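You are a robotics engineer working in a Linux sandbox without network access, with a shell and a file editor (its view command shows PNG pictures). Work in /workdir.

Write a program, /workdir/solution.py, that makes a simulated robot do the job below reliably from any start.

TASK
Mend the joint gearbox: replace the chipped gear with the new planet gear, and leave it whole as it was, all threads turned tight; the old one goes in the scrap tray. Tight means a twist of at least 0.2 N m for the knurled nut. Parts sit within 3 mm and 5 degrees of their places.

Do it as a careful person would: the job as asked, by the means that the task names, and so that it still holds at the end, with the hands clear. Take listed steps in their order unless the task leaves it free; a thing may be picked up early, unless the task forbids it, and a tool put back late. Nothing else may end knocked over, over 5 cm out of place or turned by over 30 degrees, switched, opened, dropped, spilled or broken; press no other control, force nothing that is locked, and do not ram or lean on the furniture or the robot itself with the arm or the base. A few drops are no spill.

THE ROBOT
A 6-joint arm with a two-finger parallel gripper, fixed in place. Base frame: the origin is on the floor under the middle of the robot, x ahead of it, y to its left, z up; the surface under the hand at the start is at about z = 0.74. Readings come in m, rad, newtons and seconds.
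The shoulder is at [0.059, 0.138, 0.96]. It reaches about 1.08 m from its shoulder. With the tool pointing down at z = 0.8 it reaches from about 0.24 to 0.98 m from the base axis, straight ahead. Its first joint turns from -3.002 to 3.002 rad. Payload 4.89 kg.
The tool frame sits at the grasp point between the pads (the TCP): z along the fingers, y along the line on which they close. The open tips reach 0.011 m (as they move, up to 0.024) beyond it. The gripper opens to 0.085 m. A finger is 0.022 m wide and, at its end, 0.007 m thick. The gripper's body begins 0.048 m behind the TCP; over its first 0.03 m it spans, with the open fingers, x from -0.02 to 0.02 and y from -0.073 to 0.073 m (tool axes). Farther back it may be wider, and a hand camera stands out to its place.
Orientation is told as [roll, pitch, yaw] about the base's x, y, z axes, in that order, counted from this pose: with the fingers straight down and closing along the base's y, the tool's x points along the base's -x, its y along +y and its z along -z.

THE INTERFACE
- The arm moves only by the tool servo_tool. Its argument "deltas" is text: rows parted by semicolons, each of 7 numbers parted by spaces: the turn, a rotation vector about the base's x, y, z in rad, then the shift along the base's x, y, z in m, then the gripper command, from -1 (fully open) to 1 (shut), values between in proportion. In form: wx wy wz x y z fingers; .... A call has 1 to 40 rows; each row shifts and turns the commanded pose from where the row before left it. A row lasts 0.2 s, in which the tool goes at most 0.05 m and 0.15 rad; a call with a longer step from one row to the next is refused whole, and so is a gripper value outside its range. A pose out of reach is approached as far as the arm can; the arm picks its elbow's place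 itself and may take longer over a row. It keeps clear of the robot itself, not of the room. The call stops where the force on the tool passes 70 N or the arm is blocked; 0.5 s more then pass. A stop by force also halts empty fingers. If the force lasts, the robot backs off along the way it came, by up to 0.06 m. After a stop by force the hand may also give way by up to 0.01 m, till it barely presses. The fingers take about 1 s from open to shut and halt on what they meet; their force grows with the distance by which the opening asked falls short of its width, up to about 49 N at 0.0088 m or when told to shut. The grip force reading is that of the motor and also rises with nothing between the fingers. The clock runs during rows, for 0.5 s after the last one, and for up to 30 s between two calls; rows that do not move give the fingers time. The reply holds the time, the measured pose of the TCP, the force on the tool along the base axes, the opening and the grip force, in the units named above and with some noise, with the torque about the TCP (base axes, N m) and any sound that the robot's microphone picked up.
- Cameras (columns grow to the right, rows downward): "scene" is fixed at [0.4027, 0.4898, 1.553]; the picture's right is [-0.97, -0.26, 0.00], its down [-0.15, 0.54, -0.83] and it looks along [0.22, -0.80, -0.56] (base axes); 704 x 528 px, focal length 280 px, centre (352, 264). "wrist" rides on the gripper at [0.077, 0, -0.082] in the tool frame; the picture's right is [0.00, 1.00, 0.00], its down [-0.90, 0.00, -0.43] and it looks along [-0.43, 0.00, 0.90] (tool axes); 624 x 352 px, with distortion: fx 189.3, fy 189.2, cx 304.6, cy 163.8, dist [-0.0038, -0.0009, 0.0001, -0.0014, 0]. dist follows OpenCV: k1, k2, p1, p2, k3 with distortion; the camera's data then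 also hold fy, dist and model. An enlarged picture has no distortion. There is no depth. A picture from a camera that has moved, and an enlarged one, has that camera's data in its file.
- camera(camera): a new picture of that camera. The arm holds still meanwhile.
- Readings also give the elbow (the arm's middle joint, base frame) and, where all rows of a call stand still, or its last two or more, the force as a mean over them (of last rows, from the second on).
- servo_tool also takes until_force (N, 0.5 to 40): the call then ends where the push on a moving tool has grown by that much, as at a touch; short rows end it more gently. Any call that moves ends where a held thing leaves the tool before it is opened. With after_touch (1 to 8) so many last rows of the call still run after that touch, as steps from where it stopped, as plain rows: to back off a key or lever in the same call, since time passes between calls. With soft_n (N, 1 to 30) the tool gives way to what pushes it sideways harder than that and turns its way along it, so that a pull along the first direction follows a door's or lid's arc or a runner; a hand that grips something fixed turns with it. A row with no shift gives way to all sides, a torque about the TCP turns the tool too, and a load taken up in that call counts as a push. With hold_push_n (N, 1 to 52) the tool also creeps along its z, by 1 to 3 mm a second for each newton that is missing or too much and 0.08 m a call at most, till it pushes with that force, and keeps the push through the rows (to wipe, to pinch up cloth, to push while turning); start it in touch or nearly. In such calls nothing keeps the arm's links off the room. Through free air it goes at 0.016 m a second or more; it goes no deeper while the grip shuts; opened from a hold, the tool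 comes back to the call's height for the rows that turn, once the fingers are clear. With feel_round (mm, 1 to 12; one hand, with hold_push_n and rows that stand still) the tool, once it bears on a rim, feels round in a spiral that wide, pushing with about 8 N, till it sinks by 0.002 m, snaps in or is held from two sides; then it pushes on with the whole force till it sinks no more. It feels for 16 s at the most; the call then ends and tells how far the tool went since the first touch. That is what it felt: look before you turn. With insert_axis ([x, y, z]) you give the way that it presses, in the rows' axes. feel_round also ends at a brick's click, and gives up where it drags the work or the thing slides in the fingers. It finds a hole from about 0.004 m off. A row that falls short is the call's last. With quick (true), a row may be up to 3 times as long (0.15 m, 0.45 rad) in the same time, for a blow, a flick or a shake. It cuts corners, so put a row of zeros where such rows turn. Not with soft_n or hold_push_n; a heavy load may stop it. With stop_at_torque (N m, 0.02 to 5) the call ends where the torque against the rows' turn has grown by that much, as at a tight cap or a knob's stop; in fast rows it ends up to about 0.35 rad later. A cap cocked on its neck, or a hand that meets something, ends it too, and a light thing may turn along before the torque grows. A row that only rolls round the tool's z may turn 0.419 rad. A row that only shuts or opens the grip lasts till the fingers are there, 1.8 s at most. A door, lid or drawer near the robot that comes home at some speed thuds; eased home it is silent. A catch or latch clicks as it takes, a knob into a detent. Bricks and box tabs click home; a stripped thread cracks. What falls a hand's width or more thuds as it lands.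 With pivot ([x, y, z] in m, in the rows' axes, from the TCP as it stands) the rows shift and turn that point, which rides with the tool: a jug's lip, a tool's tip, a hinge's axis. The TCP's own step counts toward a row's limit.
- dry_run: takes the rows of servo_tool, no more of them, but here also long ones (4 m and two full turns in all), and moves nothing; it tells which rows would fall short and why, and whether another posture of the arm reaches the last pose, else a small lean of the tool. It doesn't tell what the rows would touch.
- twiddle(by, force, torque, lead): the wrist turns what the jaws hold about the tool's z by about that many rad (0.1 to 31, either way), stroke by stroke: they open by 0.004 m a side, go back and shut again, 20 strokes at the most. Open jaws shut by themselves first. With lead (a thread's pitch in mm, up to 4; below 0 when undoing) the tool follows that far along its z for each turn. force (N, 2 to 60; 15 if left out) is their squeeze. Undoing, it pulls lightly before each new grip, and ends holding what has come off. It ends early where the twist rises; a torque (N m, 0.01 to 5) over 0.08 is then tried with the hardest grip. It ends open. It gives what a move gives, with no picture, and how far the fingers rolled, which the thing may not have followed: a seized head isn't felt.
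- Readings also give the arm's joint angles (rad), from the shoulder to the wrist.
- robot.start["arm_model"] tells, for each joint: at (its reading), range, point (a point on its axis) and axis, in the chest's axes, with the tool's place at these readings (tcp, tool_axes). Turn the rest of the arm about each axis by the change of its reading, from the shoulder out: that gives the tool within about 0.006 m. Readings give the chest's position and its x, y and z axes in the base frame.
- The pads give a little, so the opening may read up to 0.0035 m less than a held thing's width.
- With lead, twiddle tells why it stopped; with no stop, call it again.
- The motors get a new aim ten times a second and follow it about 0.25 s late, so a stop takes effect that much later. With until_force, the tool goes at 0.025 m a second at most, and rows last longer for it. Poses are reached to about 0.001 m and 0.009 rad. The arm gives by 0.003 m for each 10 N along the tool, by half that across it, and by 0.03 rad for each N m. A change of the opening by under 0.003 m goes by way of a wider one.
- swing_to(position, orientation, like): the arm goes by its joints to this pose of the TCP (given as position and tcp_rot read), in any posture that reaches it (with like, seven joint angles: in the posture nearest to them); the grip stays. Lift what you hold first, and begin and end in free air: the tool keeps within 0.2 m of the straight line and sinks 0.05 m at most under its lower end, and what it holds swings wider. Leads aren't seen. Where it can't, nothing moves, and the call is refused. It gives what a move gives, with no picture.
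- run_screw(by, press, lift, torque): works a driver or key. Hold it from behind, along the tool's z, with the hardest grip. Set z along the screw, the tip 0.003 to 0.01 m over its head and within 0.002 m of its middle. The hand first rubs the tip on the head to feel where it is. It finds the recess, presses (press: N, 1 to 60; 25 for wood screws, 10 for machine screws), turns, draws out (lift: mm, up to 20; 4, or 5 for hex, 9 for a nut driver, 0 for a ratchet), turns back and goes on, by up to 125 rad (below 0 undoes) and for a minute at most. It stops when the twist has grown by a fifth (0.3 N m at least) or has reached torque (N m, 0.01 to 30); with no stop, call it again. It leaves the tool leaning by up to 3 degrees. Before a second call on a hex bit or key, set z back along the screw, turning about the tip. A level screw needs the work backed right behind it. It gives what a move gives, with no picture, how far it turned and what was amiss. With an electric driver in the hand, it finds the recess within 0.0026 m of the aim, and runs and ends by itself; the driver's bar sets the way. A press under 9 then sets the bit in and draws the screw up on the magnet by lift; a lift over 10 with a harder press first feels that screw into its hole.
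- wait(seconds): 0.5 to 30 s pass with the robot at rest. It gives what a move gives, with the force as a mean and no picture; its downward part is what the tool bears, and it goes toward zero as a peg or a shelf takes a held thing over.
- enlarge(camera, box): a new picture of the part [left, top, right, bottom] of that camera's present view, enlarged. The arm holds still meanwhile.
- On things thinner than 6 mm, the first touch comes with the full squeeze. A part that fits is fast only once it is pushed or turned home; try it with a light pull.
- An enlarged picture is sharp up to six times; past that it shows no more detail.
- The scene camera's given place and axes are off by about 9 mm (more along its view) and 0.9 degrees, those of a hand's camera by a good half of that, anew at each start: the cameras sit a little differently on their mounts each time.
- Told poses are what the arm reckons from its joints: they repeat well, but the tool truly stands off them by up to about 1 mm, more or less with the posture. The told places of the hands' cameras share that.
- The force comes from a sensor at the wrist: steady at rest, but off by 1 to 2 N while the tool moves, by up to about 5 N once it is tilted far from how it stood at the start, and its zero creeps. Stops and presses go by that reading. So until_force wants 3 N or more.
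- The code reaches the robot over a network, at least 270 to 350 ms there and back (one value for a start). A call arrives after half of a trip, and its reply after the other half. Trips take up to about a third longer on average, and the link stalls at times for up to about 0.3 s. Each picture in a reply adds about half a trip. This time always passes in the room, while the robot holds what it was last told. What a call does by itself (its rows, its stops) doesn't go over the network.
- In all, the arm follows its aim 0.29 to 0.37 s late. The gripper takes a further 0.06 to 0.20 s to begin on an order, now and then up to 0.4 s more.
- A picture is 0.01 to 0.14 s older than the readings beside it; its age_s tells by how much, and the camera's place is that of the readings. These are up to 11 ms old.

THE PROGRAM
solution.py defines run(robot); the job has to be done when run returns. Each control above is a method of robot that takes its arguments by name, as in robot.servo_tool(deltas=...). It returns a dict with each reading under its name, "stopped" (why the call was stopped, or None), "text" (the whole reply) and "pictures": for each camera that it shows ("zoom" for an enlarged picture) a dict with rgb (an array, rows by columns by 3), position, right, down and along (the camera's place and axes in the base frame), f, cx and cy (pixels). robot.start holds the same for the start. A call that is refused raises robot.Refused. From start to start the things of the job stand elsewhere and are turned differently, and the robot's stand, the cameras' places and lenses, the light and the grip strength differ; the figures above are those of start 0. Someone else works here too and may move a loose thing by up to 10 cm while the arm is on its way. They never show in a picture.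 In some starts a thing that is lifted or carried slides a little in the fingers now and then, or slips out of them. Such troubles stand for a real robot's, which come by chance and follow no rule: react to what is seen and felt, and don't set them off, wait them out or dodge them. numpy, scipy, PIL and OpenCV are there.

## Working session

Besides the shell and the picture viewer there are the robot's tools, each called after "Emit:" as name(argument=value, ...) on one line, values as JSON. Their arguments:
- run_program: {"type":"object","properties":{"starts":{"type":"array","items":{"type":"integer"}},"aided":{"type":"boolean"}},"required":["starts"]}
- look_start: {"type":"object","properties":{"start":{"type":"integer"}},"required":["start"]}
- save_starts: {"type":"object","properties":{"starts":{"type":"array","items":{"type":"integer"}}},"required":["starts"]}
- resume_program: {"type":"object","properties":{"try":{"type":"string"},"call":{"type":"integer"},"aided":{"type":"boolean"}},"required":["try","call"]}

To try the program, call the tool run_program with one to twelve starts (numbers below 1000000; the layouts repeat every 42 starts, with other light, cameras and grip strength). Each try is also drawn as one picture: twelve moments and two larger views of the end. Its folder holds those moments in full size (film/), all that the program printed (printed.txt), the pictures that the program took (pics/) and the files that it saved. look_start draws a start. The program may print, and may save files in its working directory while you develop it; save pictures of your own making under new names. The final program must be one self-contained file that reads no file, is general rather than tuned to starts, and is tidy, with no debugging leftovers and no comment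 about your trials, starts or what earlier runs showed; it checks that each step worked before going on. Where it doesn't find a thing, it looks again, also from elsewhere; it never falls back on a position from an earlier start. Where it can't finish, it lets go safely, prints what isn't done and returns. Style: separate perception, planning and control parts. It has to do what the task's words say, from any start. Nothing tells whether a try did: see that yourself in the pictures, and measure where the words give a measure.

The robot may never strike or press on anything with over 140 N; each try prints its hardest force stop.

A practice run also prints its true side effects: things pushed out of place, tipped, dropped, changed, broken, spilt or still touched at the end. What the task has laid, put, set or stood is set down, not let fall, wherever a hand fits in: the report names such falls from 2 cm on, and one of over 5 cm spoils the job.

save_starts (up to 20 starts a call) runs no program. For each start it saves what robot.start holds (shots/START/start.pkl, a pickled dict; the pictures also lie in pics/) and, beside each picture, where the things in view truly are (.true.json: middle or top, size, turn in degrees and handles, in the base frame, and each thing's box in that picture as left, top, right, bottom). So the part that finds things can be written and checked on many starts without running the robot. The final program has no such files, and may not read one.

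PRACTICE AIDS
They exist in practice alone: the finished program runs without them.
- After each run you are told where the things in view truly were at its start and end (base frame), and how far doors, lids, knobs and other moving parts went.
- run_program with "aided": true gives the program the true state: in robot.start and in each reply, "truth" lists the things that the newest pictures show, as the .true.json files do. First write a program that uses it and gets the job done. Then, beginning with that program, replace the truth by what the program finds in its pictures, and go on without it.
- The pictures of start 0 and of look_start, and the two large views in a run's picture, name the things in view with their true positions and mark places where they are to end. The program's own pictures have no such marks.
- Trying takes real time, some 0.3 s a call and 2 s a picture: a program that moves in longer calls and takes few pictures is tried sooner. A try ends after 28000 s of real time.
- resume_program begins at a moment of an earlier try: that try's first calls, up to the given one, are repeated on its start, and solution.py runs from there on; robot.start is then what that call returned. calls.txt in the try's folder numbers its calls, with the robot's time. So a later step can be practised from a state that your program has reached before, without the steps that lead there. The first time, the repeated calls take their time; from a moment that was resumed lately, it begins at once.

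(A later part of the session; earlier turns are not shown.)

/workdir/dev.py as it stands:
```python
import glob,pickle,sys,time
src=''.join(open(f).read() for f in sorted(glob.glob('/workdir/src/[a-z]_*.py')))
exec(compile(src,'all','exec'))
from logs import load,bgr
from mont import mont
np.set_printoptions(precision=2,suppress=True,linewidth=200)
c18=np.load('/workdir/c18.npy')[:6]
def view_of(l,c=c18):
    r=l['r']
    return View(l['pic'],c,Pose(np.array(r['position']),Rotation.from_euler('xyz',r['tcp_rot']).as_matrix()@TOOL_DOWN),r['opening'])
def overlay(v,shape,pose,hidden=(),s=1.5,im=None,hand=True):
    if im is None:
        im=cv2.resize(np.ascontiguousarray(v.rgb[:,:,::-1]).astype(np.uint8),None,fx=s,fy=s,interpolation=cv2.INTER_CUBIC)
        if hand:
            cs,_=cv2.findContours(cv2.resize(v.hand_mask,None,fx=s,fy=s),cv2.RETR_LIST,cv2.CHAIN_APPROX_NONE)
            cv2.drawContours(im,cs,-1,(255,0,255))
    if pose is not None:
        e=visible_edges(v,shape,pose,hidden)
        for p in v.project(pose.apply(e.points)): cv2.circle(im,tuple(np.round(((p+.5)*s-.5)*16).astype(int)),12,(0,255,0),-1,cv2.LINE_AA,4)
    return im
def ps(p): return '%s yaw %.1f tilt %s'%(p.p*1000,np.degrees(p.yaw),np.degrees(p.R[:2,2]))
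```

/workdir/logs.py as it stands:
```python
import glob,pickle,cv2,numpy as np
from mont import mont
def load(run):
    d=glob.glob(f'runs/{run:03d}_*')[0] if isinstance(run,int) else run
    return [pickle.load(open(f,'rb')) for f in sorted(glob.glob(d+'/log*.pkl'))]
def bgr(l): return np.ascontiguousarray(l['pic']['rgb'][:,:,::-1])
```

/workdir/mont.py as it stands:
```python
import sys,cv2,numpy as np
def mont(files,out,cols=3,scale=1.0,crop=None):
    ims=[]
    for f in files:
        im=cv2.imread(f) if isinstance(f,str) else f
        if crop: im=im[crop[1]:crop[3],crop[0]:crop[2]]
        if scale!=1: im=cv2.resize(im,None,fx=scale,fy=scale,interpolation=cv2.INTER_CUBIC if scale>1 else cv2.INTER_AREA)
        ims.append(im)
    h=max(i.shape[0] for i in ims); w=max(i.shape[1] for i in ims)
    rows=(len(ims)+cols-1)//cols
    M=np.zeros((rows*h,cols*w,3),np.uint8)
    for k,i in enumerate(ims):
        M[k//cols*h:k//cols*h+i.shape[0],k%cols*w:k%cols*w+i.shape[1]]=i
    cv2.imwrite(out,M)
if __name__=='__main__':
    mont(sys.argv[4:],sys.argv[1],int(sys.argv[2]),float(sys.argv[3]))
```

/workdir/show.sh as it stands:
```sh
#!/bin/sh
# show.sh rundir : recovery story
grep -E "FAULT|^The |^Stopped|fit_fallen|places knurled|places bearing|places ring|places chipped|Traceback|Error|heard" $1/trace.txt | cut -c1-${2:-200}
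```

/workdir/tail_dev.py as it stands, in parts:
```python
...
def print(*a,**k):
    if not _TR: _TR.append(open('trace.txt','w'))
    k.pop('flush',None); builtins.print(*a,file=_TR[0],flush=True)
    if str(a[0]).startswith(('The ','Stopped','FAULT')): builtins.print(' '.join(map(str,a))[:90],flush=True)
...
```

Emit:
run_program(starts=[0,3,5,6,8,9,12,13], aided=true)

```text
start 0: the program ran to its end; ended at 684 s after 294 calls; force stops 0; side effects: none; picture: runs/014_start0/film.png
truly, at the start (base frame, m): sun gear middle [0.79, 0.077, 0.809], turned -90.0 degrees; planet gear middle [0.723, 0.193, 0.751], turned 63.0 degrees; planet gear middle [0.808, 0.109, 0.809], turned -75.0 degrees; ring gear middle [0.79, 0.077, 0.831], turned -90.0 degrees; bearing cover middle [0.807, 0.077, 0.843], turned -90.0 degrees; knurled nut middle [0.869, 0.077, 0.848], turned -90.0 degrees; knurled nut middle [0.75, 0.146, 0.848], turned -90.0 degrees; knurled nut middle [0.75, 0.009, 0.848], turned -90.0 degrees; chipped gear middle [0.754, 0.076, 0.809], turned -75.0 degrees; scrap top [0.785, -0.228, 0.744], turned -90.0 degrees
truly, at the end (base frame, m): sun gear middle [0.79, 0.077, 0.809], turned -90.0 degrees; planet gear middle [0.754, 0.078, 0.809], turned 106.0 degrees; planet gear middle [0.808, 0.046, 0.809], turned -75.0 degrees; planet gear middle [0.808, 0.109, 0.809], turned -75.0 degrees; ring gear middle [0.79, 0.077, 0.831], turned -90.0 degrees; bearing cover middle [0.872, 0.386, 0.751], turned -89.0 degrees; knurled nut middle [0.854, -0.082, 0.748], turned -122.0 degrees; knurled nut middle [0.63, 0.186, 0.748], turned -127.0 degrees; knurled nut middle [0.627, -0.047, 0.748], turned -115.0 degrees; chipped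 gear middle [0.785, -0.229, 0.755], turned -74.0 degrees; scrap top [0.785, -0.228, 0.744], turned -90.0 degrees
FAULT: dropping knurled nut at row 1 of 3
The knurled nut: it slipped out of the fingers.
FAULT: dropping bearing cover at row 6 of 8
The bearing cover: it slipped out of the fingers.
FAULT: dropping ring gear at row 1 of 8
The ring gear: it slipped out of the fingers.
Stopped: the bearing cover is nowhere to be seen. Not done: put back the bearing cover; pu

start 3: the program ran to its end; ended at 1237 s after 542 calls; force stops 0; side effects: none; picture: runs/014_start3/film.png
truly, at the start (base frame, m): sun gear middle [0.64, 0.227, 0.809], turned -90.0 degrees; planet gear middle [0.549, 0.118, 0.751], turned -100.0 degrees; planet gear middle [0.658, 0.196, 0.809], turned -75.0 degrees; planet gear middle [0.658, 0.259, 0.809], turned -75.0 degrees; ring gear middle [0.64, 0.228, 0.831], turned -90.0 degrees; bearing cover middle [0.657, 0.227, 0.843], turned -90.0 degrees; knurled nut middle [0.719, 0.227, 0.848], turned -90.0 degrees; knurled nut middle [0.6, 0.296, 0.848], turned -90.0 degrees; knurled nut middle [0.6, 0.159, 0.848], turned -90.0 degrees; chipped gear middle [0.604, 0.226, 0.809], turned -75.0 degrees; scrap top [0.681, 0.019, 0.744], turned -98.0 degrees; scrap tray middle [0.681, 0.019, 0.755], turned -98.0 degrees
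truly, at the end (base frame, m): sun gear middle [0.64, 0.228, 0.809], turned -90.0 degrees; planet gear middle [0.604, 0.228, 0.809], turned -105.0 degrees; planet gear middle [0.658, 0.196, 0.809], turned -75.0 degrees; planet gear middle [0.658, 0.259, 0.809], turned -75.0 degrees; ring gear middle [0.64, 0.228, 0.831], turned -90.0 degrees; bearing cover middle [0.657, 0.227, 0.843], turned -90.0 degrees; knurled nut middle [0.719, 0.227, 0.848], turned -172.0 degrees; knurled nut middle [0.6, 0.296, 0.848], turned -86.0 degrees; knurled nut middle [0.6, 0.159, 0.848], turned -84.0 degrees; chipped gear middle [0.681, 0.018, 0.755], turned -75.0 degrees; scrap top [0.681, 0.019, 0.744], turned -98.0 degrees; scrap tray middle [0.681, 0.019, 0.755], turned -98.0 degrees
FAULT: dropping knurled nut at row 2 of 12
The knurled nut: it slipped out of the fingers.
FAULT: dropping knurled nut at row 1 of 3
The knurled nut: it slipped out of the fingers.
FAULT: dropping knurled nut at row 2 of 3
The knurled nut: it slipped out of the fingers.
The knurled nut: it slipped out of the fingers.
FAULT: dropping bearing cover at row 7 of 8
The bearing cover: it slipped out of the fingers.
FAULT: dropping chipped gear at row 1 of 8
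The chipped gear: it slipped out of the fingers.
The gearbox is mended.

start 5: the program ran to its end; ended at 514 s after 218 calls; force stops 0; side effects: none; picture: runs/014_start5/film.png
truly, at the start (base frame, m): sun gear middle [0.64, 0.277, 0.809], turned -90.0 degrees; planet gear middle [0.692, 0.458, 0.751], turned 150.0 degrees; planet gear middle [0.658, 0.246, 0.809], turned -75.0 degrees; planet gear middle [0.658, 0.309, 0.809], turned -75.0 degrees; ring gear middle [0.64, 0.278, 0.831], turned -90.0 degrees; bearing cover middle [0.657, 0.277, 0.843], turned -90.0 degrees; knurled nut middle [0.719, 0.277, 0.848], turned -90.0 degrees; knurled nut middle [0.6, 0.346, 0.848], turned -90.0 degrees; knurled nut middle [0.6, 0.209, 0.848], turned -90.0 degrees; chipped gear middle [0.604, 0.276, 0.809], turned -75.0 degrees; scrap top [0.594, 0.104, 0.744], turned 152.0 degrees
truly, at the end (base frame, m): sun gear middle [0.64, 0.277, 0.809], turned -90.0 degrees; planet gear middle [0.692, 0.458, 0.751], turned 150.0 degrees; planet gear middle [0.658, 0.246, 0.809], turned -75.0 degrees; planet gear middle [0.658, 0.309, 0.809], turned -75.0 degrees; ring gear middle [0.45, 0.31, 0.773], turned -90.0 degrees; bearing cover middle [0.582, 0.558, 0.751], turned -90.0 degrees; knurled nut middle [0.716, -0.026, 0.748], turned -139.0 degrees; knurled nut middle [0.472, 0.418, 0.748], turned -151.0 degrees; knurled nut middle [0.481, 0.206, 0.748], turned -135.0 degrees; chipped gear middle [0.527, 0.275, 0.753], turned -57.0 degrees; scrap top [0.594, 0.104, 0.744], turned 152.0 degrees; scrap tray middle [0.594, 0.104, 0.755], turned 152.0 degrees
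FAULT: dropping knurled nut at row 2 of 3
The knurled nut: it slipped out of the fingers.
FAULT: dropping ring gear at row 2 of 8
The ring gear: it slipped out of the fingers.
FAULT: dropping chipped gear at row 5 of 8
The chipped gear: it slipped out of the fingers.
Stopped: there is no room to grip the chipped gear. Not done: put the chipped gear in the

start 6: the program ran to its end; ended at 1116 s after 483 calls; force stops 0; side effects: none; picture: runs/014_start6/film.png
truly, at the start (base frame, m): sun gear middle [0.79, 0.077, 0.809], turned -90.0 degrees; planet gear middle [0.678, 0.14, 0.751], turned -154.0 degrees; planet gear middle [0.808, 0.046, 0.809], turned -75.0 degrees; ring gear middle [0.79, 0.078, 0.831], turned -90.0 degrees; bearing cover middle [0.807, 0.077, 0.843], turned -90.0 degrees; knurled nut middle [0.869, 0.077, 0.848], turned -90.0 degrees; knurled nut middle [0.75, 0.146, 0.848], turned -90.0 degrees; knurled nut middle [0.75, 0.009, 0.848], turned -90.0 degrees; chipped gear middle [0.754, 0.076, 0.809], turned -75.0 degrees; scrap top [0.785, -0.228, 0.744], turned -90.0 degrees
truly, at the end (base frame, m): sun gear middle [0.79, 0.077, 0.809], turned -90.0 degrees; planet gear middle [0.754, 0.078, 0.809], turned -165.0 degrees; planet gear middle [0.808, 0.046, 0.809], turned -75.0 degrees; planet gear middle [0.808, 0.109, 0.809], turned -75.0 degrees; ring gear middle [0.79, 0.078, 0.831], turned -90.0 degrees; bearing cover middle [0.807, 0.078, 0.843], turned -90.0 degrees; knurled nut middle [0.869, 0.078, 0.848], turned -164.0 degrees; knurled nut middle [0.75, 0.146, 0.848], turned -171.0 degrees; knurled nut middle [0.75, 0.009, 0.848], turned 123.0 degrees; chipped gear middle [0.786, -0.229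, 0.755], turned -74.0 degrees; scrap top [0.785, -0.228, 0.744], turned -90.0 degrees; leaflet middle [1.037, 0.171, 0.873], turned -92.0 degrees
FAULT: dropping ring gear at row 5 of 8
The ring gear: it slipped out of the fingers.
FAULT: dropping knurled nut at row 2 of 3
The knurled nut: it slipped out of the fingers.
The gearbox is mended.

start 8: the program ran to its end; ended at 1038 s after 443 calls; force stops 0; side effects: none; picture: runs/014_start8/film.png
truly, at the start (base frame, m): planet gear middle [0.644, -0.03, 0.751], turned -122.0 degrees; planet gear middle [0.808, 0.096, 0.809], turned -75.0 degrees; planet gear middle [0.808, 0.159, 0.809], turned -75.0 degrees; ring gear middle [0.79, 0.128, 0.831], turned -90.0 degrees; bearing cover middle [0.807, 0.127, 0.843], turned -90.0 degrees; knurled nut middle [0.869, 0.127, 0.848], turned -90.0 degrees; knurled nut middle [0.75, 0.196, 0.848], turned -90.0 degrees; knurled nut middle [0.75, 0.059, 0.848], turned -90.0 degrees; chipped gear middle [0.754, 0.126, 0.809], turned -75.0 degrees; scrap top [0.785, -0.178, 0.744], turned -90.0 degrees
truly, at the end (base frame, m): sun gear middle [0.79, 0.127, 0.809], turned -90.0 degrees; planet gear middle [0.754, 0.127, 0.809], turned -135.0 degrees; planet gear middle [0.808, 0.096, 0.809], turned -75.0 degrees; planet gear middle [0.808, 0.159, 0.809], turned -75.0 degrees; ring gear middle [0.79, 0.127, 0.831], turned -90.0 degrees; bearing cover middle [0.807, 0.127, 0.843], turned -90.0 degrees; knurled nut middle [0.869, 0.128, 0.848], turned -168.0 degrees; knurled nut middle [0.751, 0.196, 0.848], turned 147.0 degrees; knurled nut middle [0.751, 0.059, 0.848], turned -169.0 degrees; chipped gear middle [0.786, -0.178, 0.755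], turned -74.0 degrees; scrap top [0.785, -0.178, 0.744], turned -90.0 degrees
FAULT: dropping knurled nut at row 1 of 4
The knurled nut: it slipped out of the fingers.
FAULT: dropping bearing cover at row 3 of 8
The bearing cover: it slipped out of the fingers.
FAULT: dropping ring gear at row 2 of 4
The ring gear: it slipped out of the fingers.
The gearbox is mended.

start 9: the program ran to its end; ended at 464 s after 200 calls; force stops 0; side effects: gb worn was dropped, not set down; picture: runs/014_start9/film.png
truly, at the start (base frame, m): sun gear middle [0.69, 0.127, 0.809], turned -90.0 degrees; planet gear middle [0.581, -0.157, 0.751], turned 177.0 degrees; planet gear middle [0.708, 0.159, 0.809], turned -75.0 degrees; ring gear middle [0.69, 0.128, 0.831], turned -90.0 degrees; bearing cover middle [0.707, 0.127, 0.843], turned -90.0 degrees; knurled nut middle [0.769, 0.127, 0.848], turned -90.0 degrees; knurled nut middle [0.65, 0.196, 0.848], turned -90.0 degrees; knurled nut middle [0.65, 0.059, 0.848], turned -90.0 degrees; chipped gear middle [0.654, 0.126, 0.809], turned -75.0 degrees; scrap top [0.769, -0.026, 0.744], turned -153.0 degrees
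truly, at the end (base frame, m): sun gear middle [0.69, 0.127, 0.809], turned -90.0 degrees; planet gear middle [0.581, -0.157, 0.751], turned 177.0 degrees; planet gear middle [0.708, 0.096, 0.809], turned -75.0 degrees; planet gear middle [0.708, 0.159, 0.809], turned -75.0 degrees; ring gear middle [0.463, -0.141, 0.773], turned -89.0 degrees; bearing cover middle [0.503, 0.219, 0.751], turned -90.0 degrees; knurled nut middle [0.706, 0.312, 0.748], turned -125.0 degrees; knurled nut middle [0.61, 0.28, 0.748], turned -131.0 degrees; knurled nut middle [0.603, -0.02, 0.748], turned -119.0 degrees; chipped gear middle [0.658, -0.02, 0.753], turned -136.0 degrees; scrap top [0.769, -0.026, 0.744], turned -153.0 degrees; scrap tray middle [0.769, -0.026, 0.755], turned -153.0 degrees
FAULT: dropping ring gear at row 2 of 3
The ring gear: it slipped out of the fingers.
FAULT: dropping chipped gear at row 7 of 11
The chipped gear: it slipped out of the fingers.
Stopped: there is no room to grip the chipped gear. Not done: put the chipped gear in the

start 12: the program ran to its end; ended at 475 s after 202 calls; force stops 0; side effects: none; picture: runs/014_start12/film.png
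truly, at the start (base frame, m): sun gear middle [0.69, 0.227, 0.809], turned -90.0 degrees; planet gear middle [0.58, 0.224, 0.751], turned -156.0 degrees; planet gear middle [0.708, 0.196, 0.809], turned -75.0 degrees; planet gear middle [0.708, 0.259, 0.809], turned -75.0 degrees; ring gear middle [0.69, 0.228, 0.831], turned -90.0 degrees; bearing cover middle [0.707, 0.227, 0.843], turned -90.0 degrees; knurled nut middle [0.769, 0.227, 0.848], turned -90.0 degrees; knurled nut middle [0.65, 0.296, 0.848], turned -90.0 degrees; knurled nut middle [0.65, 0.159, 0.848], turned -90.0 degrees; chipped gear middle [0.654, 0.226, 0.809], turned -75.0 degrees; scrap top [0.612, 0.08, 0.744], turned -175.0 degrees; scrap tray middle [0.612, 0.08, 0.755], turned -175.0 degrees
truly, at the end (base frame, m): sun gear middle [0.69, 0.227, 0.809], turned -90.0 degrees; planet gear middle [0.58, 0.224, 0.751], turned -156.0 degrees; planet gear middle [0.708, 0.196, 0.809], turned -75.0 degrees; planet gear middle [0.708, 0.259, 0.809], turned -75.0 degrees; ring gear middle [0.475, 0.26, 0.773], turned -90.0 degrees; bearing cover middle [0.679, 0.468, 0.751], turned -92.0 degrees; knurled nut middle [0.791, 0.079, 0.748], turned -138.0 degrees; knurled nut middle [0.522, 0.356, 0.748], turned -135.0 degrees; knurled nut middle [0.464, 0.104, 0.748], turned -128.0 degrees; chipped gear middle [0.588, 0.179, 0.754], turned -34.0 degrees; scrap top [0.612, 0.08, 0.744], turned -175.0 degrees; scrap tray middle [0.612, 0.08, 0.755], turned -175.0 degrees
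FAULT: dropping knurled nut at row 2 of 3
The knurled nut: it slipped out of the fingers.
FAULT: dropping chipped gear at row 3 of 7
The chipped gear: it slipped out of the fingers.
Stopped: there is no room to grip the chipped gear. Not done: put the chipped gear in the

start 13: the program ran to its end; ended at 1083 s after 465 calls; force stops 0; side effects: none; picture: runs/014_start13/film.png
truly, at the start (base frame, m): sun gear middle [0.74, 0.127, 0.809], turned -90.0 degrees; planet gear middle [0.786, -0.048, 0.751], turned -141.0 degrees; planet gear middle [0.758, 0.159, 0.809], turned -75.0 degrees; ring gear middle [0.74, 0.128, 0.831], turned -90.0 degrees; bearing cover middle [0.757, 0.127, 0.843], turned -90.0 degrees; knurled nut middle [0.819, 0.127, 0.848], turned -90.0 degrees; knurled nut middle [0.7, 0.196, 0.848], turned -90.0 degrees; knurled nut middle [0.7, 0.059, 0.848], turned -90.0 degrees; chipped gear middle [0.704, 0.126, 0.809], turned -75.0 degrees; scrap top [0.735, -0.178, 0.744], turned -90.0 degrees
truly, at the end (base frame, m): sun gear middle [0.74, 0.127, 0.809], turned -90.0 degrees; planet gear middle [0.704, 0.127, 0.809], turned -166.0 degrees; planet gear middle [0.758, 0.096, 0.809], turned -75.0 degrees; planet gear middle [0.758, 0.159, 0.809], turned -75.0 degrees; ring gear middle [0.74, 0.128, 0.831], turned -90.0 degrees; bearing cover middle [0.757, 0.128, 0.843], turned -90.0 degrees; knurled nut middle [0.819, 0.128, 0.848], turned -168.0 degrees; knurled nut middle [0.7, 0.196, 0.848], turned 177.0 degrees; knurled nut middle [0.701, 0.059, 0.848], turned -162.0 degrees; chipped gear middle [0.736, -0.179, 0.755], turned -72.0 degrees; scrap top [0.735, -0.178, 0.744], turned -90.0 degrees
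FAULT: dropping knurled nut at row 3 of 7
The knurled nut: it slipped out of the fingers.
FAULT: dropping ring gear at row 1 of 5
The ring gear: it slipped out of the fingers.
FAULT: dropping planet gear at row 1 of 3
The planet gear: it slipped out of the fingers.
FAULT: dropping bearing cover at row 2 of 4
The bearing cover: it slipped out of the fingers.
The gearbox is mended.
```

```bash
cd /workdir; for s in 0 5 9 12; do echo == $s; ./show.sh runs/014_start$s 190 | grep -v heard| tail -n 16; done
```

```text
== 0
   L21 places knurled nut [[710.0, -69.0, 740.0], [738.0, 24.0, 818.0], [820.0, -11.0, 740.0], [814.0, 13.0, 818.0], [803.0, 41.0, 818.0], [862.0, -3.0, 740.0]]
   L22 fit_fallen knurled nut [708.3 -69.6 740.6] y-165.1 t[-0.1  0.4] S0.92 d [-1.3 -0.9  0.2] TRUE [708. -70.] z0.74 y-115.0 t0 cpu3
FAULT: dropping bearing cover at row 6 of 8
The bearing cover: it slipped out of the fingers.
   L27 fit_fallen bearing cover [790.   78.3 834. ] y0.2 t[-0.4  0. ] S0.86 d [-0.3  0.7 35.5] TRUE [807.  77.] z0.832 y-90.0 t0 cpu11
FAULT: dropping ring gear at row 1 of 8
The ring gear: it slipped out of the fingers.
   L32 fit_fallen ring gear [789.4  78.6 801. ] y0.5 t[ 0.1 -0. ] S0.93 d [0.6 0.9 2.6] TRUE [790.  78.] z0.798 y-90.0 t0 cpu10
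   L49 places bearing cover [[788.0, -227.0, 740.0]]
   L50 fit_fallen bearing cover [ 808.6 -207.5  760.9] y30.8 t[12.9 22.8] TILT27 S0.36 d [20.2 19.5 20.5] TRUE [872. 386.] z0.74 y-89.0 t0 cpu5
   L52 places bearing cover [[791.0, 78.0, 818.0], [792.0, -228.0, 740.0]]
   L53 fit_fallen bearing cover [802.5  89.6 839. ] y-7.6 t[-1.5 28.3] TILT30 S0.40 d [11.4 11.5 40.6] TRUE [872. 386.] z0.74 y-89.0 t0 cpu11
   L55 places bearing cover [[792.0, -226.0, 740.0]]
   L56 places bearing cover [[782.0, 80.0, 818.0], [791.0, -229.0, 740.0]]
   L57 fit_fallen bearing cover [791.5  69.9 834.5] y1.8 t[ 17.4 -20.4] TILT28 S0.40 d [ 9.1 -9.8 36. ] TRUE [872. 386.] z0.74 y-89.0 t0 cpu11
Stopped: the bearing cover is nowhere to be seen. Not done: put back the bearing cover; put back nut 1 and turn it tight; put back nut 2 and turn it tight; put back nut 3 and turn it tight.
== 5
FAULT: dropping knurled nut at row 2 of 3
The knurled nut: it slipped out of the fingers.
   L19 places knurled nut [[559.0, 427.0, 740.0], [581.0, 334.0, 818.0], [606.0, 300.0, 818.0], [654.0, 316.0, 818.0], [608.0, 258.0, 818.0], [670.0, 217.0, 818.0]]
   L20 fit_fallen knurled nut [558.1 426.5 739.4] y158.6 t[-0.1 -0.5] S0.90 d [-0.9 -0.5 -0.2] TRUE [558. 426.] z0.74 y-151.0 t0 cpu3
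FAULT: dropping ring gear at row 2 of 8
The ring gear: it slipped out of the fingers.
   L29 fit_fallen ring gear [638.9 278.6 798.8] y-0.1 t[0.8 0.1] S0.73 d [-0.3  0.3  1.3] TRUE [640. 278.] z0.798 y-90.0 t0 cpu10
FAULT: dropping chipped gear at row 5 of 8
The chipped gear: it slipped out of the fingers.
   L36 places chipped gear [[530.0, 273.0, 740.0]]
   L37 fit_fallen chipped gear [532.5 271.9 760.5] y8.9 t[-33.6  24.3] TILT134 S0.66 d [ 2.4 -1.3 21. ] TRUE [527. 275.] z0.727 y-57.0 t133 cpu6
Stopped: there is no room to grip the chipped gear. Not done: put the chipped gear in the scrap tray; put in the new planet gear; put back the ring gear; put back the bearing cover; put back
== 9
FAULT: dropping ring gear at row 2 of 3
The ring gear: it slipped out of the fingers.
   L25 places ring gear [[462.0, 33.0, 740.0]]
   L26 fit_fallen ring gear [461.3  31.4 741.2] y0.7 t[ 0.1 -0. ] S0.92 d [-0.9 -1.9  1.1] TRUE [462.  31.] z0.74 y-89.0 t0 cpu5
FAULT: dropping chipped gear at row 7 of 11
The chipped gear: it slipped out of the fingers.
   L33 places chipped gear [[662.0, -24.0, 740.0]]
   L34 fit_fallen chipped gear [662.5 -26.6 759.4] y-35.3 t[-19.   41.4] TILT127 S0.71 d [ 0.8 -2.1 19.3] TRUE [658. -20.] z0.724 y-136.0 t128 cpu6
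Stopped: there is no room to grip the chipped gear. Not done: put the chipped gear in the scrap tray; put in the new planet gear; put back the ring gear; put back the bearing cover; put back
== 12
FAULT: dropping knurled nut at row 2 of 3
The knurled nut: it slipped out of the fingers.
   L19 places knurled nut [[609.0, 377.0, 740.0], [633.0, 283.0, 818.0], [656.0, 249.0, 818.0], [706.0, 264.0, 818.0], [658.0, 208.0, 818.0], [707.0, 192.0, 818.0]]
   L20 fit_fallen knurled nut [607.8 375.8 739.6] y-167.7 t[ 0.3 -0.5] S0.93 d [-1.1 -0.8 -0.2] TRUE [607. 376.] z0.74 y-138.0 t0 cpu3
FAULT: dropping chipped gear at row 3 of 7
The chipped gear: it slipped out of the fingers.
   L33 places chipped gear [[585.0, 179.0, 740.0]]
   L34 fit_fallen chipped gear [581.  180.  760.2] y-41.6 t[41.3 -3. ] TILT134 S0.62 d [-4.4  0.7 20.4] TRUE [588. 179.] z0.728 y-34.0 t135 cpu6
Stopped: there is no room to grip the chipped gear. Not done: put the chipped gear in the scrap tray; put in the new planet gear; put back the ring gear; put back the bearing cover; put back
```

```bash
cd /workdir && for s in 3 6 8 13; do echo == $s; ./show.sh runs/014_start$s 150 | grep -v -E "heard|places|slipped"; done; grep -B8 -A1 "slipped" runs/014_start3/trace.txt | awk '/FAULT/{f=1} {print}' | grep -v tighten | sed -n 30,42p | cut -c1-200
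```

```text
== 3
FAULT: dropping knurled nut at row 2 of 12
   L18 fit_fallen knurled nut [779.3 172.6 740.9] y-179.3 t[0. 0.] S0.91 d [-0.3  0.7  0.3] TRUE [779. 173.] z0.74 y-129.0 t0 cpu3
FAULT: dropping knurled nut at row 1 of 3
   L24 fit_fallen knurled nut [602.8 250.4 841.4] y176.1 t[-47.5  29.2] TILT103 S0.46 d [ 19.1 -33.5  42.8] TRUE [600. 159.] z0.84 y-90.0 t0 cpu5
   L26 fit_fallen knurled nut [593.7 249.8 828.6] y-179.7 t[44.5 23.2] TILT61 S0.35 d [-14.5   4.5  30. ] TRUE [600. 159.] z0.84 y-90.0 t0 cpu5
   L28 fit_fallen knurled nut [647.2 279.  836.8] y167.8 t[-44.5 -28.1] TILT113 S0.41 d [-5.  14.1 38.2] TRUE [600. 159.] z0.84 y-90.0 t0 cpu5
   L31 fit_fallen knurled nut [657.  317.3 757.9] y-179.6 t[ -2.2 -28.6] TILT30 S0.18 d [14.4 -8.4 17.3] TRUE [600. 159.] z0.84 y-90.0 t0 cpu3
   L33 fit_fallen knurled nut [607.5 306.8 808.3] y-177.1 t[57.2  1.1] TILT92 S0.37 d [-24.5   1.1   9.7] TRUE [600. 159.] z0.84 y-90.0 t0 cpu5
   L35 fit_fallen knurled nut [649.  277.5 834.4] y168.1 t[-43.4 -27.9] TILT116 S0.45 d [ 6.8  1.4 35.8] TRUE [600. 159.] z0.84 y-90.0 t0 cpu5
   L38 fit_fallen knurled nut [616.6 324.1 779. ] y176.6 t[-41.  -32.3] TILT114 S0.11 d [12.3 -6.1 38.4] TRUE [600. 159.] z0.84 y-90.0 t0 cpu3
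   L40 fit_fallen knurled nut [588.  296.9 738.7] y-178.9 t[  0.3 -52.2] TILT66 S0.40 d [14.7 -9.  -1.9] TRUE [600. 159.] z0.84 y-90.0 t0 cpu3
   L42 fit_fallen knurled nut [543.8 526.  753.9] y166.6 t[-57.1   4.9] TILT90 S0.86 d [ 9.4 -7.6 13.3] TRUE [536. 527.] z0.736 y-95.0 t90 cpu3
FAULT: dropping knurled nut at row 2 of 3
   L48 fit_fallen knurled nut [448.2 139.3 746.1] y-168.7 t[-21.6 -36. ] TILT47 S0.81 d [3.5 6.  5.5] TRUE [445. 134.] z0.733 y-89.0 t47 cpu3
FAULT: dropping bearing cover at row 7 of 8
   L53 fit_fallen bearing cover [639.9 227.  833.3] y-0.4 t[-0.3  0.1] S0.86 d [ 0.2 -0.4 34.7] TRUE [657. 227.] z0.832 y-90.0 t0 cpu11
FAULT: dropping chipped gear at row 1 of 8
   L62 fit_fallen chipped gear [604.2 227.8 799.7] y14.6 t[-0.4 -0.2] S0.80 d [-0.   0.4  1.1] TRUE [605. 227.] z0.798 y-75.0 t0 cpu15
The gearbox is mended.
== 6
FAULT: dropping ring gear at row 5 of 8
   L25 fit_fallen ring gear [789.2  77.8 799.6] y0.2 t[0.1 0. ] S0.95 d [-0.2 -0.2  1.8] TRUE [790.  78.] z0.798 y-90.0 t0 cpu11
FAULT: dropping knurled nut at row 2 of 3
   L55 fit_fallen knurled nut [753.   55.3 840. ] y-135.6 t[-47.8 -30.2] TILT99 S0.43 d [14.1 30.6 42.2] TRUE [751. 146.] z0.84 y-171.0 t0 cpu5
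   L57 fit_fallen knurled nut [786.6  33.3 840.1] y-149.6 t[ -1.7 -53.2] TILT112 S0.47 d [ 6.2 28.8 42.3] TRUE [869.  78.] z0.84 y-164.0 t0 cpu5
   L59 fit_fallen knurled nut [798.4   8.8 733.1] y-145.7 t[-12.2  43.4] TILT52 S0.27 d [-22.2  21.6  -6.7] TRUE [684.  81.] z0.74 y161.0 t180 cpu3
   L62 fit_fallen knurled nut [791.4  -7.7 754.4] y-149.9 t[-4.5 50.9] TILT63 S0.19 d [ 5.8  9.9 14.6] TRUE [684.  81.] z0.74 y161.0 t180 cpu2
   L64 fit_fallen knurled nut [683.4  81.5 755.9] y93.3 t[0.3 0.2] TILT180 S0.91 d [-0.8 -0.9 16.1] TRUE [684.  81.] z0.74 y161.0 t180 cpu3
   L67 fit_fallen knurled nut [593.1  63.1 752.3] y154.1 t[ 28.7 -49.6] TILT90 S0.93 d [-6.1  8.7 12.5] TRUE [597.  56.] z0.734 y-150.0 t90 cpu3
The gearbox is mended.
== 8
FAULT: dropping knurled nut at row 1 of 4
   L19 fit_fallen knurled nut [750.2 196.7 846.5] y4.9 t[ 0.2 -0.5] S0.85 d [ 0.3  0.  48.1] TRUE [751. 196.] z0.846 y35.0 t0 cpu6
FAULT: dropping bearing cover at row 3 of 8
   L26 fit_fallen bearing cover [789.5 128.5 833.5] y0.1 t[0.3 0.1] S0.86 d [-0.2  0.4 35.1] TRUE [807. 128.] z0.832 y-90.0 t0 cpu10
FAULT: dropping ring gear at row 2 of 4
   L43 fit_fallen ring gear [599.9 100.8 741.1] y0.0 t[ 0.1 -0. ] S0.92 d [-0.7  0.3  0.7] TRUE [600. 100.] z0.74 y-90.0 t0 cpu5
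The gearbox is mended.
== 13
FAULT: dropping knurled nut at row 3 of 7
   L18 fit_fallen knurled nut [810.2 236.7 739.7] y-173.7 t[ 0.3 -0.2] S0.89 d [-2.3  0.8 -0.3] TRUE [810. 237.] z0.74 y-124.0 t0 cpu3
FAULT: dropping ring gear at row 1 of 5
   L30 fit_fallen ring gear [706.3  99.8 811.2] y6.2 t[-12.3  -5.5] TILT14 S0.75 d [ 7.2 -0.6 13.3] TRUE [699.  97.] z0.791 y-83.0 t13 cpu11
FAULT: dropping planet gear at row 1 of 3
   L40 fit_fallen planet gear [790.5 -52.2 741.1] y-0.9 t[-0.3 -0.1] S0.97 d [ 1.9 -2.6  1.1] TRUE [790. -52.] z0.74 y-151.0 t0 cpu7
FAULT: dropping bearing cover at row 2 of 4
   L51 fit_fallen bearing cover [633.7 425.2 739.9] y-0.1 t[ 0.2 -0.1] S0.91 d [ 0.3  7.  -0.1] TRUE [650. 425.] z0.74 y-90.0 t0 cpu5
The gearbox is mended.
#211 t521 travel<set_down<park [457.2 140.1 788.4] [ 0.3 -0.1 -0.6] F [ 0.8  2.3 11.3] Tz -0.01 o0.0/40 
The knurled nut: it slipped out of the fingers.
#212 t522 rise<free_hand<persist [456.1 139.5 803.4] [ 0.1  0.1 -0.5] F [-0.2 -0.2  0.4] Tz 0.01 o0.0/35 stopped in row 1: the held thing left the tool; the commanded pose is now the measured one
#213 t524 rise<free_hand<persist [456.3 139.4 804.1] [ 0.2  0.  -0.5] F [ 0.2 -0.4  0.1] Tz 0.01 o0.0/35 
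The knurled nut: it slipped out of the fingers.
#214 t525 rise<free_hand<persist [456.3 139.4 834.4] [ 0.2  0.  -0.6] F [-0.1 -0.6  0. ] Tz 0.01 o0.0/35 
--
   L52 fit_standing bearing cover [639.9 227.2 833.2] y-0.1 t[0. 0.] S0.85 d [-0.1 -0.1  0.6] TRUE [657. 228.] z0.832 y-90.0 t0 
#251 t595 travel<reach_round<pick_up [639.3 227.4 890.7] [-0.3  0.2  0. ] F [-0.1 -0.2  0.7] Tz 0.01 o60.5/0 
#252 t598 feel<reach_round<pick_up [639.7 227.4 865. ] [-0.3  0.1  0. ] F [ 0.3 -0.2  0.5] Tz 0.01 o60.5/0 
#253 t600 take_hold<take_hold<pick_up [639.6 227.3 865.2] [-0.3  0.1  0. ] F [ 0.3 -0.1  0.3] Tz 0.03 o48.1/48 
FAULT: dropping bearing cover at row 7 of 8
#254 t603 pick_up<persist<take_off [639.5 227.6 895.9] [-0.3  0.1  0. ] F [-0.2 -0.3  0.3] Tz 0.0 o60.5/0 
```

```bash
cd /workdir && grep -E "^#(20[2-9]|21[0-5]) |L4[89] |L50 " runs/014_start3/trace.txt | cut -c1-230; echo; grep -E "bearing cover|set_down" runs/014_start0/trace.txt | cut -c1-200 | sed -n 8,40p
cat > t6.py <<'EOF'
from dev import *
L=load('runs/014_start0')
ims=[]
for n in (29,48,49,56):
    l=L[n-1]; print(n,l['tag']); ims.append(bgr(l))
cv2.imwrite('v/a.png',np.vstack([np.hstack([cv2.resize(i,(624,352)) for i in ims[:2]]),np.hstack([cv2.resize(i,(624,352)) for i in ims[2:]])]))
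EOF
python3 t6.py
```

```text
#202 t502 wind_back<unscrew<pick_up [600.1 158.7 873.9] [   0.    -0.2 -161. ] F [-0.3  0.   0. ] Tz 0.0 o35.2/0 
#203 t506 stroke<unscrew<pick_up [600.4 158.9 874.5] [ -0.1  -0.1 165.9] F [-0.1 -0.1  3.1] Tz 0.01 o25.5/19 
#204 t508 take_hold<take_hold<unscrew [600.4 158.9 874.5] [ -0.1  -0.1 166.3] F [-0.5 -0.2  3.3] Tz 0.01 o25.5/47 
#205 t509 feel<unscrew<pick_up [600.7 158.4 881.8] [ -0.1  -0.1 166. ] F [ 0.  -0.4 -0.3] Tz 0.02 o25.5/48 
#206 t511 rise<unscrew<pick_up [600.6 158.5 893.7] [ -0.1  -0.1 166. ] F [-0.2 -0.3 -0.2] Tz 0.0 o25.5/47 
#207 t513 unscrew<pick_up<persist [600.6 158.4 893.6] [-0.1  0.  -0.1] F [-0.1 -0.4 -0.3] Tz 0.0 o25.5/48 
#208 t516 travel<set_down<park [456.  138.7 891.6] [0. 0. 0.] F [ 0.3 -0.4  0. ] Tz 0.01 o25.5/48 
#209 t517 travel<set_down<park [456.2 139.5 783.1] [ 0.2  0.1 -0.5] F [ 0.2 -0.2  0.5] Tz 0.02 o37.5/0 
#210 t519 travel<set_down<park [457.7 140.5 788.6] [ 0.3 -0.1 -0.6] F [ 1.3  2.8 14.2] Tz -0.02 o0.0/41 
#211 t521 travel<set_down<park [457.2 140.1 788.4] [ 0.3 -0.1 -0.6] F [ 0.8  2.3 11.3] Tz -0.01 o0.0/40 
#212 t522 rise<free_hand<persist [456.1 139.5 803.4] [ 0.1  0.1 -0.5] F [-0.2 -0.2  0.4] Tz 0.01 o0.0/35 stopped in row 1: the held thing left the tool; the commanded pose is now the measured one
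#213 t524 rise<free_hand<persist [456.3 139.4 804.1] [ 0.2  0.  -0.5] F [ 0.2 -0.4  0.1] Tz 0.01 o0.0/35 
#214 t525 rise<free_hand<persist [456.3 139.4 834.4] [ 0.2  0.  -0.6] F [-0.1 -0.6  0. ] Tz 0.01 o0.0/35 
#215 t528 open_to<locate<persist [456.4 139.5 834.4] [ 0.2  0.1 -0.5] F [ 0.  -0.6 -0.1] Tz 0.01 o85.1/0 
   L48 fit_fallen knurled nut [448.2 139.3 746.1] y-168.7 t[-21.6 -36. ] TILT47 S0.81 d [3.5 6.  5.5] TRUE [445. 134.] z0.733 y-89.0 t47 cpu3
   L50 fit_standing knurled nut [467.9 222.4 741.4] y-107.9 t[0. 0.] S0.97 d [ 0.  -1.2  0.8] TRUE [469. 223.] z0.74 y-38.0 t0 

#85 t220 feel<set_down<park [629.7 185.8 767.4] [ 0.2  0.2 -0.2] F [0.5 0.3 0.2] Tz -0.01 o25.5/46 stopped in row 8: the force on the tool changed by as much as was asked; the commanded pose now lies 
#86 t222 open_to<let_go<set_down [629.7 185.8 767.4] [ 0.2  0.2 -0.2] F [ 0.4 -0.2 -0.3] Tz -0.01 o37.1/0 
#115 t310 travel<set_down<park [706.1 -70.1 891.6] [ 0.  -0.1 -0.2] F [-0.1  0.  -0.3] Tz -0.01 o25.9/47 
#116 t312 travel<set_down<park [705.9 -69.5 782.9] [-0.1 -0.1  0.3] F [ 0.1 -0.5 -0.2] Tz -0.01 o37.4/0 heard: thud
#117 t313 travel<set_down<park [705.9 -69.5 783. ] [-0.1 -0.2  0.3] F [ 0.3 -0.4 -0.1] Tz -0.01 o0.0/39 
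#118 t315 travel<set_down<park [706.2 -70.2 784.3] [-0.1 -0.2  0.3] F [ 0.1 -0.6 -0.7] Tz -0.01 o0.0/39 
#136 t349 rise<travel<set_down [708.3 -69.7 796.6] [-0.1  0.3  0. ] F [ 0.  -0.2 -0.6] Tz -0.03 o25.5/49 
#137 t351 travel<set_down<park [626.8 -46.2 796.6] [-0.1  0.3  0. ] F [ 0.6 -0.7 -0.4] Tz 0.0 o25.5/49 
#138 t352 travel<set_down<park [626.9 -46.8 782.1] [-0.1  0.3  0. ] F [ 0.3 -0.5  0.3] Tz -0.01 o25.5/49 
#139 t354 feel<set_down<park [626.9 -46.9 766.7] [-0.1  0.3  0. ] F [0.1 0.  0.8] Tz 0.02 o25.5/49 stopped in row 8: the force on the tool changed by as much as was asked; the commanded pose now lies 
#140 t356 open_to<let_go<set_down [626.9 -46.9 766.7] [-0.1  0.3  0. ] F [ 0.5 -0.3 -0.2] Tz 0.01 o37.1/0 
   L26 fit_standing bearing cover [790.2  78.1 832.8] y0.2 t[0. 0.] S0.80 d [-0.1  0.2  0.4] TRUE [807.  78.] z0.832 y-90.0 t0 
FAULT: dropping bearing cover at row 6 of 8
The bearing cover: it slipped out of the fingers.
   L27 fit_fallen bearing cover [790.   78.3 834. ] y0.2 t[-0.4  0. ] S0.86 d [-0.3  0.7 35.5] TRUE [807.  77.] z0.832 y-90.0 t0 cpu11
   L29 fit_standing bearing cover [789.8  78.1 833.5] y0.2 t[0. 0.] S0.77 d [-0.3 -0.3 -0.5] TRUE [807.  77.] z0.832 y-90.0 t0 
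#167 t417 rise<travel<set_down [789.3  78.4 909.7] [ 0.1 -0.1  0.1] F [ 0.1 -0.5 -2.3] Tz -0.02 o47.9/48 
#168 t420 travel<set_down<park [805.5 341.8 910.2] [ 0.1 -0.2  0.1] F [ 0.1 -0.1 -2.2] Tz -0.01 o47.9/47 
#169 t423 travel<set_down<park [805.4 342.  788.7] [ 0.  -0.2  0.1] F [ 0.3 -0.5 -2.1] Tz 0.0 o47.9/48 
#170 t425 feel<set_down<park [806.2 342.3 774.1] [ 0.  -0.2  0.1] F [ 0.  -0.3  1.6] Tz -0.03 o47.9/48 stopped in row 8: the force on the tool changed by as much as was asked; the commanded pose now l
#171 t427 open_to<let_go<set_down [806.1 342.3 774.1] [ 0.  -0.1  0.1] F [ 0.5 -0.2  0.2] Tz -0.03 o60.5/0 
#200 t489 rise<travel<set_down [789.2  79.  930.1] [ 0.1  0.1 -0.2] F [ 0.2  0.2 -1.7] Tz -0.01 o28.0/50 
#201 t491 travel<set_down<park [593.7  73.5 931. ] [ 0.1  0.  -0.2] F [ 0.9  0.1 -2. ] Tz 0.0 o28.0/49 
#202 t493 travel<set_down<park [594.9  73.5 818.4] [-0.3  0.1  0.2] F [ 0.4 -0.3 -1.7] Tz 0.0 o28.0/48 
#203 t495 feel<set_down<park [594.6  74.1 805.3] [-0.1  0.1  0.2] F [-0.6 -0.4  0.8] Tz -0.02 o28.0/49 stopped in row 8: the force on the tool changed by as much as was asked; the commanded pose now l
#204 t497 open_to<let_go<set_down [594.6  74.1 805.3] [-0.1  0.1  0.2] F [-0.1  0.2  0. ] Tz -0.02 o39.9/0 
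#219 t524 travel<set_down<put_in_tray [ 785.  -227.2  816.1] [0.  0.1 0.2] F [0.  0.  0.3] Tz -0.02 o15.0/49 
#220 t528 feel<set_down<put_in_tray [ 785.5 -227.3  779.8] [0.  0.1 0.2] F [ 0.4 -0.6  0.4] Tz 0.02 o15.0/48 stopped in row 16: the force on the tool changed by as much as was asked; the commanded pos
#221 t529 open_to<let_go<set_down [ 785.5 -227.4  779.8] [0.  0.1 0.2] F [ 0.5 -0.4  0.3] Tz 0.0 o27.3/0 
   L48 fit_standing bearing cover [814.9 340.9 740.4] y38.8 t[0. 0.] S0.14 d [ 8.3 -1.4 -0.1] TRUE [872. 386.] z0.74 y-89.0 t0 
   L49 places bearing cover [[788.0, -227.0, 740.0]]
   L50 fit_fallen bearing cover [ 808.6 -207.5  760.9] y30.8 t[12.9 22.8] TILT27 S0.36 d [20.2 19.5 20.5] TRUE [872. 386.] z0.74 y-89.0 t0 cpu5
   L52 places bearing cover [[791.0, 78.0, 818.0], [792.0, -228.0, 740.0]]
29 examine<inspect<locate
48 examine<locate<install
49 overviews<locate<install
56 overviews<locate<install
```

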